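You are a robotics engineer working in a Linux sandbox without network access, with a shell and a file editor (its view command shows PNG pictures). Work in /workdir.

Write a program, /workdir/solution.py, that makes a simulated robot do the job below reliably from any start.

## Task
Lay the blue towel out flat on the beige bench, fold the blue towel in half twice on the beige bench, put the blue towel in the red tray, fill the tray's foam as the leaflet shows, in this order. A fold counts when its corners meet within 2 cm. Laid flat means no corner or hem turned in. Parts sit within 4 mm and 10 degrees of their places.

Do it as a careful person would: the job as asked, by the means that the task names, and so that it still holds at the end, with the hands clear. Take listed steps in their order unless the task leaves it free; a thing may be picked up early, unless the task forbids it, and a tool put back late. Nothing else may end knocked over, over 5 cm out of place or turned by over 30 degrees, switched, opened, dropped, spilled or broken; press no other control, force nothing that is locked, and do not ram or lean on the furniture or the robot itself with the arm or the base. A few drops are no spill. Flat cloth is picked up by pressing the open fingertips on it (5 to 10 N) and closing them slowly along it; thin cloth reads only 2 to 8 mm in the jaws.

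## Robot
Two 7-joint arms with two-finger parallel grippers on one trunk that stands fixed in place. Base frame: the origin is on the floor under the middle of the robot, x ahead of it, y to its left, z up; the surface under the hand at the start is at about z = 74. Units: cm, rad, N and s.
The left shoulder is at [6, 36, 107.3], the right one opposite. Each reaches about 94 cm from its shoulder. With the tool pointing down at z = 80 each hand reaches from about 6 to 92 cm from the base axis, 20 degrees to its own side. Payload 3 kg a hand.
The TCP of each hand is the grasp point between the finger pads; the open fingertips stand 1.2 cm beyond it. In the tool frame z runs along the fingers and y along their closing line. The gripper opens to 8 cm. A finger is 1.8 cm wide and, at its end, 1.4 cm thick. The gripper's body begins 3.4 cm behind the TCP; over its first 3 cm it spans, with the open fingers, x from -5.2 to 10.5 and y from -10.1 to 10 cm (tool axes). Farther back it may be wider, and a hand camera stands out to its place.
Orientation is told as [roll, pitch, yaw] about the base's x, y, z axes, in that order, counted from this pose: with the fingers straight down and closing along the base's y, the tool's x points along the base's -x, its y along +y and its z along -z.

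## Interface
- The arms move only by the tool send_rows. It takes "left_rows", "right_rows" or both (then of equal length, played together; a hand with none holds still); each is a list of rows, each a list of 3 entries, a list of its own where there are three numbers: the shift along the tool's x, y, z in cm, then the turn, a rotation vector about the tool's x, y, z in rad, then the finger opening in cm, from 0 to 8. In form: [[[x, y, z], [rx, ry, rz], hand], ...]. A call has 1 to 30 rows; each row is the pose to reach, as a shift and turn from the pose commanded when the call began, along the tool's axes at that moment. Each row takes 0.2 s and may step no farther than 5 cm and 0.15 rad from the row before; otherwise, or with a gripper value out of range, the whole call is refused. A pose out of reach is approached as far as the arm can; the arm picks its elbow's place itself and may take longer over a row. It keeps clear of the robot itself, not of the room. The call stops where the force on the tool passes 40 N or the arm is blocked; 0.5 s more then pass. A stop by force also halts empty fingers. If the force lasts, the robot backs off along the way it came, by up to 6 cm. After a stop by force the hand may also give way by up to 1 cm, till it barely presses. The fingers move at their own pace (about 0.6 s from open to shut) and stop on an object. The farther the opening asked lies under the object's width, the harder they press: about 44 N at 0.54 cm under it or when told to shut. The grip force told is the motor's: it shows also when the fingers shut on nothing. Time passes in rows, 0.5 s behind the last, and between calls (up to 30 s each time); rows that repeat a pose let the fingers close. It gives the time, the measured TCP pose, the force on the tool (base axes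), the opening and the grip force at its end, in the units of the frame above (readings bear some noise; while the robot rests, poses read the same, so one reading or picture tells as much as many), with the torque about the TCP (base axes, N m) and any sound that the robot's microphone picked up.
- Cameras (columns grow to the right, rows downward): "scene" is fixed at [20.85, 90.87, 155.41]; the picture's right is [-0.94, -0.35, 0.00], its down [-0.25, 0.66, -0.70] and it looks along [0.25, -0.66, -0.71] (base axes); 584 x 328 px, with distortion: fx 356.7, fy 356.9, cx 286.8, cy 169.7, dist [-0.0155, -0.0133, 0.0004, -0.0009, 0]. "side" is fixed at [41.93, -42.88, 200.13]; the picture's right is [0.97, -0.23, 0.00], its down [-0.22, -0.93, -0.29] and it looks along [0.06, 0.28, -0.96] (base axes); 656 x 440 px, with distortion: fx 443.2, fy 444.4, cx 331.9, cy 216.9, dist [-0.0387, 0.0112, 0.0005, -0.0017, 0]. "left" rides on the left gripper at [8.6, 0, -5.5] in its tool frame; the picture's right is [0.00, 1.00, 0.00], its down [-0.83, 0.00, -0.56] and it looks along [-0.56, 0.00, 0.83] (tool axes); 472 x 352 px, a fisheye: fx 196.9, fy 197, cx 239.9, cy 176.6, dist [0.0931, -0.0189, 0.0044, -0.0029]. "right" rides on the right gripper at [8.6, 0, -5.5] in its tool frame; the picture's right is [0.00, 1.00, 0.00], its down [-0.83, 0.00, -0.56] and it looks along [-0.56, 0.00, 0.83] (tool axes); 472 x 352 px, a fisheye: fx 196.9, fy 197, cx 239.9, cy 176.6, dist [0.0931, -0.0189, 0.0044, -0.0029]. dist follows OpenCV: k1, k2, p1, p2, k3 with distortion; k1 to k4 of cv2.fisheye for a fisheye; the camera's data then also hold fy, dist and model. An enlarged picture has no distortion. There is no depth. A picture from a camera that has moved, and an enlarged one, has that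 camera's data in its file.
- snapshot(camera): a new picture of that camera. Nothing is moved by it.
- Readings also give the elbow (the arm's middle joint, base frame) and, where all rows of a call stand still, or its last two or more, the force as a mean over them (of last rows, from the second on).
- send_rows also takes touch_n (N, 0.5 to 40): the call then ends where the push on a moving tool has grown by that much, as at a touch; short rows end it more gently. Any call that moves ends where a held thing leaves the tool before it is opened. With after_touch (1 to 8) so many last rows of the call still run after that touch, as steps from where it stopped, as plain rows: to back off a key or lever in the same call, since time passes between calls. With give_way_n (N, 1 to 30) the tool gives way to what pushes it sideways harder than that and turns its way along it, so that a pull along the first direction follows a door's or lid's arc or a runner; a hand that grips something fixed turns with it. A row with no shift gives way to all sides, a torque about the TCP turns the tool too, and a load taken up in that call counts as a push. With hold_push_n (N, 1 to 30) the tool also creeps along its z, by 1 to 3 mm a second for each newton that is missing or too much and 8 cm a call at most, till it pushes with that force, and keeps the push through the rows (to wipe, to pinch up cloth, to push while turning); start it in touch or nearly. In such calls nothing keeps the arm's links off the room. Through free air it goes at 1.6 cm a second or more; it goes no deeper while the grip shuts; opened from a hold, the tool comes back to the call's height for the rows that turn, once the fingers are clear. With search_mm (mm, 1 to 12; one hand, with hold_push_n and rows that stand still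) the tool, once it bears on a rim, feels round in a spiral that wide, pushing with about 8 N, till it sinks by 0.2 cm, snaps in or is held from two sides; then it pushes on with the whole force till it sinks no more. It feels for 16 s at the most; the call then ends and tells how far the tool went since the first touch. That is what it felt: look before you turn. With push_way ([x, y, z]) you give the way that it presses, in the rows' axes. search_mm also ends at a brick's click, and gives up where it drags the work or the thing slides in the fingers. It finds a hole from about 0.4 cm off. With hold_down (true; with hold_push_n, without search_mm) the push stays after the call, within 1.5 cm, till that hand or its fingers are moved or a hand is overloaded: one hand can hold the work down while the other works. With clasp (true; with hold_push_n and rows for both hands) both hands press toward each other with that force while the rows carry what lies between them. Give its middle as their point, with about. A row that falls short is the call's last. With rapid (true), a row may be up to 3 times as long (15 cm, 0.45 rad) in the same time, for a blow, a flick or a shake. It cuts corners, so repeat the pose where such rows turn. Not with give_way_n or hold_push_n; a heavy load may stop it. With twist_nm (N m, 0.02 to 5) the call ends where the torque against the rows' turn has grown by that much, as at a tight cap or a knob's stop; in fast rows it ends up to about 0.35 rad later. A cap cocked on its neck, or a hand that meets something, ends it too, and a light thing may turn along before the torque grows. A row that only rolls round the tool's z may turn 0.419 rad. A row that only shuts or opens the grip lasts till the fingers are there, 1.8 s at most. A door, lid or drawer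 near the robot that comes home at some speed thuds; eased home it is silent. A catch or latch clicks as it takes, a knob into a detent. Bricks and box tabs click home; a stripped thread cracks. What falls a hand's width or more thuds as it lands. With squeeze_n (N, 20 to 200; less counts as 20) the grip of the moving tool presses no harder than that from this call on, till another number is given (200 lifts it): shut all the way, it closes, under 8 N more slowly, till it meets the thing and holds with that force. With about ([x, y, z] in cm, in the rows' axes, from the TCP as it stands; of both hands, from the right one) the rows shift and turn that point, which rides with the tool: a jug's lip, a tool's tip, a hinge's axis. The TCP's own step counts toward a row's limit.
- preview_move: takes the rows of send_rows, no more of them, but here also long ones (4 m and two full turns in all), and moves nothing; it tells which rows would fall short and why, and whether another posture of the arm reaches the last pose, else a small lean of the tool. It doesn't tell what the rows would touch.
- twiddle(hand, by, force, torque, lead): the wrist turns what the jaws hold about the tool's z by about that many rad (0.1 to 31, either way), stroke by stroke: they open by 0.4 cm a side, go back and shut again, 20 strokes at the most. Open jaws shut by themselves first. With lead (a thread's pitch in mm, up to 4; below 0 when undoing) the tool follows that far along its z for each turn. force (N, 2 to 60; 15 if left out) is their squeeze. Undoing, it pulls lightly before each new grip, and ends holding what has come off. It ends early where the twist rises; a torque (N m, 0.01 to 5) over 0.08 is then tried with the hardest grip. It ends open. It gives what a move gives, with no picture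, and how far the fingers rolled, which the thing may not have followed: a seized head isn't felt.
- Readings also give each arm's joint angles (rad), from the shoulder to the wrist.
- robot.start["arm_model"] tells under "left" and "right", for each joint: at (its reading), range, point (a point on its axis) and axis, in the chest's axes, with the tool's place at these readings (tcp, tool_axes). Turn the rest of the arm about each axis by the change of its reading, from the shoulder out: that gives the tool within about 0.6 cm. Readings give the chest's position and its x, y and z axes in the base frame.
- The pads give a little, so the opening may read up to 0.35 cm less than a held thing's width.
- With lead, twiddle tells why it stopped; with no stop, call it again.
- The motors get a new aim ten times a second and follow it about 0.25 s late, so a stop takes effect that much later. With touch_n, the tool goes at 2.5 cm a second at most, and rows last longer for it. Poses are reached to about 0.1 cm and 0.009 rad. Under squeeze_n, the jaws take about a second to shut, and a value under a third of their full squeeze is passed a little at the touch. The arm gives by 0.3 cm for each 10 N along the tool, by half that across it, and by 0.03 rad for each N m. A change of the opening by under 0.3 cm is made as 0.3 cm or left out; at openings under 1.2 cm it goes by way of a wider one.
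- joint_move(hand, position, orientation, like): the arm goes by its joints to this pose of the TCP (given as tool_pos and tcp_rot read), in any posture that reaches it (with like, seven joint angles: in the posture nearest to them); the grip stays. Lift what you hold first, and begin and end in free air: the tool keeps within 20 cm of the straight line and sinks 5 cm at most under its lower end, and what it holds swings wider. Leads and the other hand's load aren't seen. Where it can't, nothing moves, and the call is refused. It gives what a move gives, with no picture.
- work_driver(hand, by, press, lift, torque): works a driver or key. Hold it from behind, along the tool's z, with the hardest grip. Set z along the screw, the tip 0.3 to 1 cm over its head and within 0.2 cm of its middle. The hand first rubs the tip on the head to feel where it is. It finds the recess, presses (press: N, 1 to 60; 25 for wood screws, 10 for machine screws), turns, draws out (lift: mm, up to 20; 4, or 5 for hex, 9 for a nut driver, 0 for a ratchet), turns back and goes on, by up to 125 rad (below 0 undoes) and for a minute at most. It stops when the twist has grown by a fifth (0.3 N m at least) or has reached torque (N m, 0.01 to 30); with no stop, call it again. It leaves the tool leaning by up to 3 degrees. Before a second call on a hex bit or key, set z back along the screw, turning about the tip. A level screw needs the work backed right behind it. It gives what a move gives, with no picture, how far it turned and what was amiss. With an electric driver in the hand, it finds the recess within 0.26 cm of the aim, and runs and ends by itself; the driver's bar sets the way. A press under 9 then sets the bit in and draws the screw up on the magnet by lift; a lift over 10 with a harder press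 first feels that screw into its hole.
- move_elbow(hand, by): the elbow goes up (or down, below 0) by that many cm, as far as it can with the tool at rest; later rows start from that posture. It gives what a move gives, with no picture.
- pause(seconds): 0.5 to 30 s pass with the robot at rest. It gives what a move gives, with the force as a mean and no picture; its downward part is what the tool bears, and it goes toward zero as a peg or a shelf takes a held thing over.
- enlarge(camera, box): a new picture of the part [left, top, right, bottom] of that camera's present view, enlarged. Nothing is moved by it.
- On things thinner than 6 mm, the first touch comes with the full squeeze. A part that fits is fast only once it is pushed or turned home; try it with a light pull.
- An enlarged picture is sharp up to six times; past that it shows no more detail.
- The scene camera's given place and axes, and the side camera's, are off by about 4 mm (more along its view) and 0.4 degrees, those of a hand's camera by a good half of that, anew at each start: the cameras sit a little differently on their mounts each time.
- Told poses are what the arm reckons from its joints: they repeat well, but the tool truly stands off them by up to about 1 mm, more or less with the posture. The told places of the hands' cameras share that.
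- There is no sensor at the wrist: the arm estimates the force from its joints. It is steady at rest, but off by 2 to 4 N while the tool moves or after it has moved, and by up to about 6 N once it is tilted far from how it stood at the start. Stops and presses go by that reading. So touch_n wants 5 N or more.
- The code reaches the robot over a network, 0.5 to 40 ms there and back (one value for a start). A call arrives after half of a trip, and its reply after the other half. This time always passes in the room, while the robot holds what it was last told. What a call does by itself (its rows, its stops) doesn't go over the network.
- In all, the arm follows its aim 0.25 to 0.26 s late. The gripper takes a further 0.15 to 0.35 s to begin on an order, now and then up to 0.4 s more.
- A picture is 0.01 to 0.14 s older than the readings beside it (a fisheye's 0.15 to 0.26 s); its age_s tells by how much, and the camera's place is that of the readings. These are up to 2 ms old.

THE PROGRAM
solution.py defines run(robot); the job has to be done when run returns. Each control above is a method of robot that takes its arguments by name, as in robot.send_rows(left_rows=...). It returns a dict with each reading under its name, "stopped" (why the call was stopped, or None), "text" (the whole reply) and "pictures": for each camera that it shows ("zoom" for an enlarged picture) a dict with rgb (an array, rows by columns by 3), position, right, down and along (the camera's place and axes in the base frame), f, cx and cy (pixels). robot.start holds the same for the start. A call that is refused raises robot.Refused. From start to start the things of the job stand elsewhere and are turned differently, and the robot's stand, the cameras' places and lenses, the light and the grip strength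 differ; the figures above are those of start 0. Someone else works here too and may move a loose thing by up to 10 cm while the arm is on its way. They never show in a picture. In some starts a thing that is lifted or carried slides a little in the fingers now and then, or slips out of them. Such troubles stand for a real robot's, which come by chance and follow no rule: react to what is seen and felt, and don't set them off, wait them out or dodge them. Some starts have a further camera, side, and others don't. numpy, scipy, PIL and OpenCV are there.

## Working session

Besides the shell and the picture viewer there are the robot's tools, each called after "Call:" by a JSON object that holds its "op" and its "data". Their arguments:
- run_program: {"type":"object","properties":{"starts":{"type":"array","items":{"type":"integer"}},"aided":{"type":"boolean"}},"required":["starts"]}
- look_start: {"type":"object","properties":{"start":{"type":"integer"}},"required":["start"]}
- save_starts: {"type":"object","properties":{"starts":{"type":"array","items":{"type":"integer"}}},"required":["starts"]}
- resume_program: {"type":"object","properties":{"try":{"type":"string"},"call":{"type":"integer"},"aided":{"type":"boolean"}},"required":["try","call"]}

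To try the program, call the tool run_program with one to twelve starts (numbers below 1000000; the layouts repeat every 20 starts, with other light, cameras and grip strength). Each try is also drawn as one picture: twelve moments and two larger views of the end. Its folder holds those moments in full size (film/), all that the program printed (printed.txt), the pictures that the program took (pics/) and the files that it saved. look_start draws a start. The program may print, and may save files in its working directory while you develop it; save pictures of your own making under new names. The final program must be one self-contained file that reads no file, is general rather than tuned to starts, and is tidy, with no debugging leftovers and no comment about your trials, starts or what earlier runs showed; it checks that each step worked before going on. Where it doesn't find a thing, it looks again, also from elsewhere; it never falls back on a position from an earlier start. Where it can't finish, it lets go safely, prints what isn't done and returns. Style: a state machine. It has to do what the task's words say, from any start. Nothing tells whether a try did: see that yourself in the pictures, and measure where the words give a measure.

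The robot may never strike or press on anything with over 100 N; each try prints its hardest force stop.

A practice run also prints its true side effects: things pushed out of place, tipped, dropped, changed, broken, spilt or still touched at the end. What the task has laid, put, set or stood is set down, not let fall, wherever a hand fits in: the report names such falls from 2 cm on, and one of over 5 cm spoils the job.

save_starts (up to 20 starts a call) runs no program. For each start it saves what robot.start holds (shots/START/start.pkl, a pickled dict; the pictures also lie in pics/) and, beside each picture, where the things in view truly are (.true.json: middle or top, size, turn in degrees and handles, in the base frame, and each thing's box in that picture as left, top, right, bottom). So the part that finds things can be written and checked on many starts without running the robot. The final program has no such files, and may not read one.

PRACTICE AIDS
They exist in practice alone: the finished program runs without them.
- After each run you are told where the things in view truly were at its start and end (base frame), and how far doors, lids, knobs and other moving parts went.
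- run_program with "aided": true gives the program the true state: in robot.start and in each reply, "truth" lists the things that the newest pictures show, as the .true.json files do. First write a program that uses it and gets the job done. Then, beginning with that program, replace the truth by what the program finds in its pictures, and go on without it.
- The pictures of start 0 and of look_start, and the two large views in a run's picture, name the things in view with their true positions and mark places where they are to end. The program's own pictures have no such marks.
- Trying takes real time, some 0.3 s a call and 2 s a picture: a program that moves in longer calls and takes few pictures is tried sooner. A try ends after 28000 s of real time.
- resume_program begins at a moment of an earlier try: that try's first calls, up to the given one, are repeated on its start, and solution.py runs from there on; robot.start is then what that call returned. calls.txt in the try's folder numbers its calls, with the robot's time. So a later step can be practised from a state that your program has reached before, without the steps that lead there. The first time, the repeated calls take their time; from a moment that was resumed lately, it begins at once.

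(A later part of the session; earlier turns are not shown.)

View /workdir/tmp/a.png

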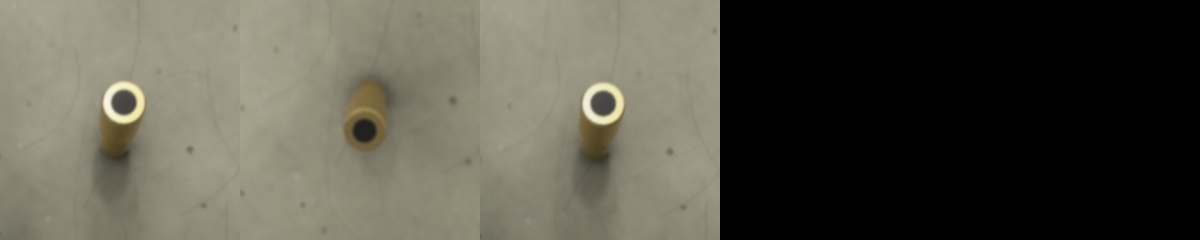

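```bash
cd /workdir && wc -l src/*.py && cat src/0_base.py && cat src/2_rig.py
```

```text
  168 src/0_base.py
  216 src/1_see.py
  171 src/2_rig.py
  435 src/3_parts.py
  506 src/4_towel.py
  231 src/5_job.py
 1727 total
"""Spreads and folds the blue towel, stows it in the red tray and fills the tray's foam."""
import re
from collections import Counter
from contextlib import suppress
from dataclasses import dataclass
from itertools import product
from typing import Callable, NamedTuple

import cv2
import numpy as np
from scipy.ndimage import gaussian_filter1d, map_coordinates
from scipy.optimize import least_squares, minimize
from scipy.spatial.transform import Rotation

HANDS = ("left", "right")
SIGN = {"left": 1.0, "right": -1.0}
SHOULDER = {"left": np.array([6.0, 36.0, 107.3]), "right": np.array([6.0, -36.0, 107.3])}
DOWN = np.diag([-1.0, 1.0, -1.0])
BENCH_Z, POCKET_Z, FOAM_Z = 74.0, 74.5, 76.26
TOWEL_SIDE = 33.3
V = dict() #DEV


class Setback(Exception):
    """A step did not come off; the state machine decides how to go on."""


def need(condition, complaint):
    if not condition:
        raise Setback(complaint)


# ---------------------------------------------------------------- geometry

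def vec(*values):
    return np.array(values, float)


AHEAD, LEFT = vec(1, 0), vec(0, 1)


def norm(v):
    return np.linalg.norm(v, axis=-1)


def unit(v):
    return np.asarray(v, float) / (norm(v)[..., None] + 1e-12)


def perp(v):
    return vec(-v[1], v[0])


def heading(v):
    return float(np.arctan2(v[1], v[0]))


def towards(angle):
    return vec(np.cos(angle), np.sin(angle))


def wrap(angle, period=2 * np.pi):
    return (angle + period / 2) % period - period / 2


def bearing(hand, xy):
    return heading(np.asarray(xy)[:2] - SHOULDER[hand][:2])


def grid(*ranges):
    return np.stack(np.meshgrid(*ranges, indexing="ij"), -1)


def posed(points, pose):
    """Points of a thing that stands at pose [x, y, z, yaw]."""
    c, s = towards(pose[3])
    return np.asarray(points) @ np.array([[c, s, 0], [-s, c, 0], [0, 0, 1]]) + pose[:3]


def box_distance(offsets, half):
    """Signed distance from a box about the origin."""
    out = np.abs(offsets) - half
    return norm(np.maximum(out, 0)) + np.minimum(out.max(-1), 0)


def frame(yaw, lean=(0.0, 0.0)):
    """Tool axes: fingers down, turned by yaw, then leant by a level rotation vector."""
    turn = Rotation.from_rotvec([lean[0], lean[1], 0]) * Rotation.from_rotvec([0, 0, yaw])
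    return turn.as_matrix() @ DOWN


def leaning(side, angle):
    """The lean that takes the gripper's body toward a side."""
    return perp(unit(side)) * angle


def way(xy=None, z=None, yaw=None, lean=None, grip=None):
    """A waypoint [x, y, z, yaw, lean x, lean y, opening]; what is left out stays as it is."""
    blank = (np.nan, np.nan)
    parts = (*(blank if xy is None else xy[:2]), z, yaw, *(blank if lean is None else lean), grip)
    return np.array([np.nan if v is None else v for v in parts], float)


def filled(waypoint, before):
    return np.where(np.isnan(waypoint), before, waypoint)


def turned(*profile):
    """Points on a body of revolution, from (height, radius) pairs."""
    return np.array([[*(r * towards(a)), z] for z, r in profile for a in np.arange(32) * np.pi / 16])


def boxed(*profile):
    """Points round a block, from (height, half length, half width)."""
    steps = np.linspace(-1, 1, 5 + int(1.5 * profile[0][1]))
    rim = [(i, j) for i in steps for j in steps if 1 in (abs(i), abs(j))]
    return np.array([[i * a, j * b, z] for z, a, b in profile for i, j in rim])


COMPASS = np.array([towards(a) for a in np.arange(24) * np.pi / 12]).T


# ---------------------------------------------------------------- the things of the job

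@dataclass(eq=False)
class Part:
    name: str
    colour: Callable        # which tints belong to its coloured portion
    marker: np.ndarray      # points on that portion
    body: np.ndarray        # points on all of it
    waist: float            # the height up to which its sides are straight
    pocket: tuple           # its place in the tray: x, y, yaw
    hole: tuple             # the pocket's radius, or its half length and half width
    period: float = 0.0     # the turn after which it looks the same; 0 if it is round

    def width(self, twist=0.0):
        return 2 * (self.body[:, :2] @ perp(towards(twist))).max()

    @property
    def height(self):
        return self.body[:, 2].max()

    @property
    def fallen(self):
        """Its points when it lies on its side with its top ahead."""
        return self.body[:, [2, 0, 1]] + vec(0, 0, self.width() / 2)


OIL = Part("oil bottle", lambda u, v, w: (u > 0.6) & (v > -0.15), turned((5.95, 0.74), (7.07, 0.74), (8.6, 0.1)),
           turned((0, 1.58), (2.5, 1.58), (5, 1.58), (7.1, 0.74), (8, 0.3), (8.6, 0.1)), 5.0, (-13.5, -7.5, 0), (1.67,))
TIN = Part("grease tin", lambda u, v, w: (u < -0.62) & (v < 0.05), turned((2.8, 2.4), (3.6, 2.4)),
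           turned((0, 2.35), (2.5, 2.4), (3.6, 2.4)), 3.6, (-13.0, 7.0, 0), (2.45,))
BITS = Part("bit case", lambda u, v, w: (u > 0.3) & (v < -0.25), boxed((2.42, 2.6, 1.0), (4.05, 2.6, 1.0), (4.2, 2.45, 0.85)),
            boxed((0, 2.65, 1.08), (2.5, 2.65, 1.08), (4.2, 2.65, 1.08)), 4.1, (-7.5, 0.53, np.pi / 2), (2.76, 1.19), np.pi)
LOCK = Part("threadlock bottle", lambda u, v, w: (u < -0.3) & (v > 0.42), turned((3.95, 1.15), (4.03, 1.15)),
            turned((0, 1.15), (2, 1.15), (4.3, 1.15), (4.9, 0.7), (6, 0.62), (7.1, 0.15)), 4.0, (-14.0, -0.37, 0), (1.22,))
COUPLING = Part("air coupling", lambda u, v, w: w < 0.72, turned((4.2, 0.6)),
                turned((0, 0.8), (2.1, 0.8), (2.3, 1.03), (4.2, 1.03)), 4.1, (-7.5, -7.5, 0), (0.93,))
PLUGS = Part("earplug case", lambda u, v, w: (u > 0) & (u < 0.5) & (v > 0.3), boxed((2.82, 1.19, 1.19), (3.85, 1.19, 1.19), (4, 1.04, 1.04)),
             boxed((0, 1.28, 1.28), (2.5, 1.28, 1.28), (4, 1.28, 1.28)), 3.9, (-7.2, 8.0, 0), (1.39, 1.39), np.pi / 2)
LEAFLET_ORDER = (OIL, TIN, BITS, LOCK, COUPLING, PLUGS)
TRAY = boxed((0, 17.1, 11.2), (3, 17.1, 11.2))
COMPARTMENT = vec(6.5, 0, 0.4)
LEAFLET = np.array([[10.2 * up, along, 28.7 * up] for up in np.linspace(0, 1, 20) for along in np.linspace(0, 42, 22)])


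def pocket_of(part, tray):
    return vec(*posed([*part.pocket[:2], POCKET_Z - BENCH_Z], tray), tray[3] + part.pocket[2])
# ---------------------------------------------------------------- the arms

class Rig:
    """The two arms, moved through waypoints in the base frame."""

    def __init__(self, robot):
        self.robot = robot
        self.pos, self.axes, self.aim, self.width, self.force, self.joints = {}, {}, {}, {}, {}, {}
        self.mount, self.text = {}, ""
        self.read(robot.start)
        for h in HANDS:
            self.aim[h] = self.measured(h, min(8.0, self.width[h]))
            cam, back = dict(robot.start["pictures"][h]), self.axes[h].T
            cam["position"] = back @ (cam["position"] - self.pos[h])
            cam.update({k: back @ cam[k] for k in ("right", "down", "along")})
            self.mount[h] = cam
        self.trim = {h: np.zeros(6) for h in HANDS}

    def read(self, reply):
        self.text = reply.get("text", "")
        for h in HANDS:
            self.pos[h] = vec(*reply[h + "_tool_pos"])
            self.axes[h] = Rotation.from_euler("xyz", reply[h + "_tcp_rot"]).as_matrix() @ DOWN
            self.width[h] = reply[h + "_gripper_width"]
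            self.force[h] = vec(*reply.get(h + "_mean force", reply[h + "_ft_force"]))
            self.joints[h] = vec(*reply[h + "_joint angles"])

    def measured(self, hand, grip, about=None):
        """Where a hand is, as a waypoint; of the yaws that fit, the one nearest to about or to the wrist's turn."""
        along = self.axes[hand][:, 2]
        lean = unit(vec(along[1], -along[0])) * np.arccos(np.clip(-along[2], -1, 1))
        yaw = heading((frame(0, lean) @ DOWN).T @ self.axes[hand] @ DOWN[:, 0])
        if about is None:
            about = bearing(hand, self.pos[hand]) + SIGN[hand] * self.joints[hand][6]
        return vec(*self.pos[hand], about + wrap(yaw - about), *lean, grip)

    def rows(self, paths, step, turn):
        """Poses in small steps through each hand's waypoints, the hands keeping time."""
        paths = {h: list(np.atleast_2d(w)) for h, w in paths.items()}
        rows = {h: [self.aim[h]] for h in paths}
        for i in range(max(map(len, paths.values()))):
            goals = {h: filled(w[min(i, len(w) - 1)], rows[h][-1]) for h, w in paths.items()}
            count = max(max(norm(d[:3]) / step, np.hypot(d[3], norm(d[4:6])) / turn + 0.05)
                        for d in (goals[h] - rows[h][-1] for h in paths))
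            for h in paths:
                line = np.linspace(rows[h][-1], goals[h], int(np.ceil(count)) + 1)[1:]
                line[:, 6] = goals[h][6]
                rows[h].extend(line)
        return {h: poses[1:] for h, poses in rows.items()}

    def feasible(self, **paths):
        """Whether the arms could run through waypoints without falling short."""
        rows = {h + "_rows": self.relative(h, poses) for h, poses in self.rows(paths, 10, 0.5).items()}
        self.preview = self.robot.preview_move(**rows)["text"]
        return "fall short" not in self.preview

    def attempt(self, step=4.5, turn=0.145, hold=0, options=None, **paths):
        """Runs the hands through their waypoints, together; tells whether they got to the last."""
        rows = {h: poses + poses[-1:] * hold for h, poses in self.rows(paths, step, turn).items()}
        return all(self.send({h: rows[h][first:first + 30] for h in paths}, options or {})
                   for first in range(0, len(next(iter(rows.values()))), 30))

    def move(self, **arguments):
        need(self.attempt(**arguments), "a move was cut short")

    def rub(self, step=4.5, hold=0, options=None, **paths):
        """Runs a short, light move in touch with the bench, going on from where a passing jolt stopped it."""
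        rows = {h: poses + poses[-1:] * hold for h, poses in self.rows(paths, step, 0.145).items()}
        for _ in range(8):
            if self.attempt(options=options, **rows):
                return
            stop = re.search(r"stopped in row (\d+)", self.text)
            if not stop or max(norm(self.force[h]) for h in rows) > 25:
                return
            rows = {h: poses[min(int(stop[1]), len(poses)) - 1:] for h, poses in rows.items()}

    def send(self, poses, options):
        reply = self.robot.send_rows(**{h + "_rows": self.relative(h, p) for h, p in poses.items()}, **options)
        self.read(reply)
        cut = reply["stopped"] or "approached as far" in reply["text"]
        for h, p in poses.items():
            self.aim[h] = self.measured(h, p[-1][6]) if cut or "hold_push_n" in options else p[-1]
        return not cut

    def relative(self, hand, poses):
        aim = self.aim[hand]
        back = frame(aim[3], aim[4:6]).T
        return [[(back @ (p[:3] - aim[:3])).tolist(),
                 Rotation.from_matrix(back @ frame(p[3], p[4:6])).as_rotvec().tolist(), float(p[6])] for p in poses]

    def fingers(self, options=None, **openings):
        """Rows that only work the grippers."""
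        return self.attempt(options=options, **{h: [way(grip=g) for g in np.atleast_1d(gs)] for h, gs in openings.items()})

    def posture(self, hand, goal, like):
        """Takes a hand to a waypoint with its joints near the given ones."""
        angles = Rotation.from_matrix(frame(goal[3], goal[4:6]) @ DOWN).as_euler("xyz")
        self.read(self.robot.joint_move(hand=hand, position=goal[:3].tolist(), orientation=angles.tolist(), like=list(like)))
        self.aim[hand] = self.measured(hand, self.aim[hand][6], goal[3])

    def trimmed(self, hand, cam, trim):
        """A hand's picture with its camera's place corrected by a shift and a turn in the tool's axes."""
        axes = self.axes[hand]
        turn = Rotation.from_rotvec(axes @ trim[3:]).as_matrix()
        return dict(cam, position=cam["position"] + axes @ trim[:3], **{k: turn @ cam[k] for k in ("right", "down", "along")})

    def shoot(self, hand, centre, half, z=BENCH_Z):
        """An enlarged picture of a patch of a level plane, from a hand's camera."""
        hx, hy = np.broadcast_to(half, 2)
        patch = grid(centre[0] + vec(-hx, 0, hx), centre[1] + vec(-hy, 0, hy), [z]).reshape(-1, 3)
        uv = project(self.mount[hand], (patch - self.pos[hand]) @ self.axes[hand])
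        size = np.array(self.mount[hand]["rgb"].shape[1::-1])
        low = np.clip(uv.min(0), 0, size - 20)
        high = np.clip(uv.max(0), low + 20, size)
        cam = self.robot.enlarge(camera=hand, box=[int(v) for v in (*low, *high)])["pictures"]["zoom"]
        return self.trimmed(hand, cam, self.trim[hand])

    def look(self, hand, centre, half, z=BENCH_Z, res=0.1):
        return TopView(self.shoot(hand, centre, half, z), centre, np.add(half, 2), z, res)

    def overhead(self, hand, xy, height, pitch=0.3):
        """The waypoint that puts a hand's camera over xy, or as near to that as it reaches."""
        p = vec(xy[0], xy[1], height) - frame(0, (0, pitch)) @ self.mount[hand]["position"]
        pose = way(p, p[2], 0, (0, pitch), 8)
        while norm(stretch_of(hand, pose)) > 70:
            pose[:2] += unit(SHOULDER[hand][:2] - pose[:2])
            pose[5] = max(pose[5] - 0.03, 0)
        return pose


def room(pose, obstacles):
    """The least distance between the gripper, at a waypoint, and some points."""
    q, gap = (obstacles - pose[:3]) @ frame(pose[3], pose[4:6]), pose[6] / 2
    boxes = (((0, 0, -13.4), (3.8, 10.1, 10)), ((2.65, 0, -13.4), (7.85, 5.5, 10)),
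             ((0, 0, -2.1), (1.1, gap + 2.6, 1.3)), ((0, 0, 0.2), (0.9, gap + 1.5, 1.0)))
    return min(box_distance(q - middle, half).min(initial=20) for middle, half in boxes)


def shell(pose):
    """Points on the gripper's body at a waypoint."""
    housing, camera = (grid(xs, np.linspace(-y, y, 7), [-3.4, -8, -13]).reshape(-1, 3) for xs, y in (([-3.8, 0, 3.8], 10), ([-5.2, 7, 10.5], 5.5)))
    return np.vstack([housing, camera]) @ frame(pose[3], pose[4:6]).T + pose[:3]


def stretch_of(hand, pose):
    """From an arm's shoulder to its wrist, at a waypoint."""
    along, back = frame(pose[3], pose[4:6])[:, 2], SHOULDER[hand] - pose[:3]
    return 8.8 * unit(back - along * (back @ along)) - 21.1 * along - back


def in_reach(hand, pose, least=24, homeward=None):
    """A waypoint, leant as much as it takes for the arm to be neither at full stretch nor folded up."""
    pose, homeward = pose.copy(), SHOULDER[hand][:2] - pose[:2] if homeward is None else homeward
    for _ in range(20):
        span = norm(stretch_of(hand, pose))
        if least < span < 71.3:
            break
        pose[4:6] += leaning(homeward, 0.04 if span > 50 else -0.04)
    return pose


def strain(hand, pose):
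    """A penalty for a waypoint near the limits of an arm with its elbow up."""
    stretch, level = stretch_of(hand, pose), pose[3] - bearing(hand, pose)
    span, length = norm(stretch[:2]), norm(stretch)
    dip = 0.21 + np.arccos(min((length ** 2 + 475) / (78.6 * length), 1)) - np.arctan2(stretch[2], span)
    forearm = vec(*unit(stretch[:2]) * np.cos(dip), -np.sin(dip)) @ frame(pose[3], pose[4:6])
    roll = wrap(np.arctan2(-forearm[1], -forearm[0]) - level)
    turn, bend = SIGN[hand] * (level + wrap(roll, np.pi)), np.arccos(forearm[2]) * np.cos(roll)
    return (0.05 * abs(turn) + 20 * max(0, turn - 1.7, -3.3 - turn) + 12 * max(0, 0.15 - bend)
            + 0.3 * max(0, 24 - span) + 2 * max(0, length - 68))
```

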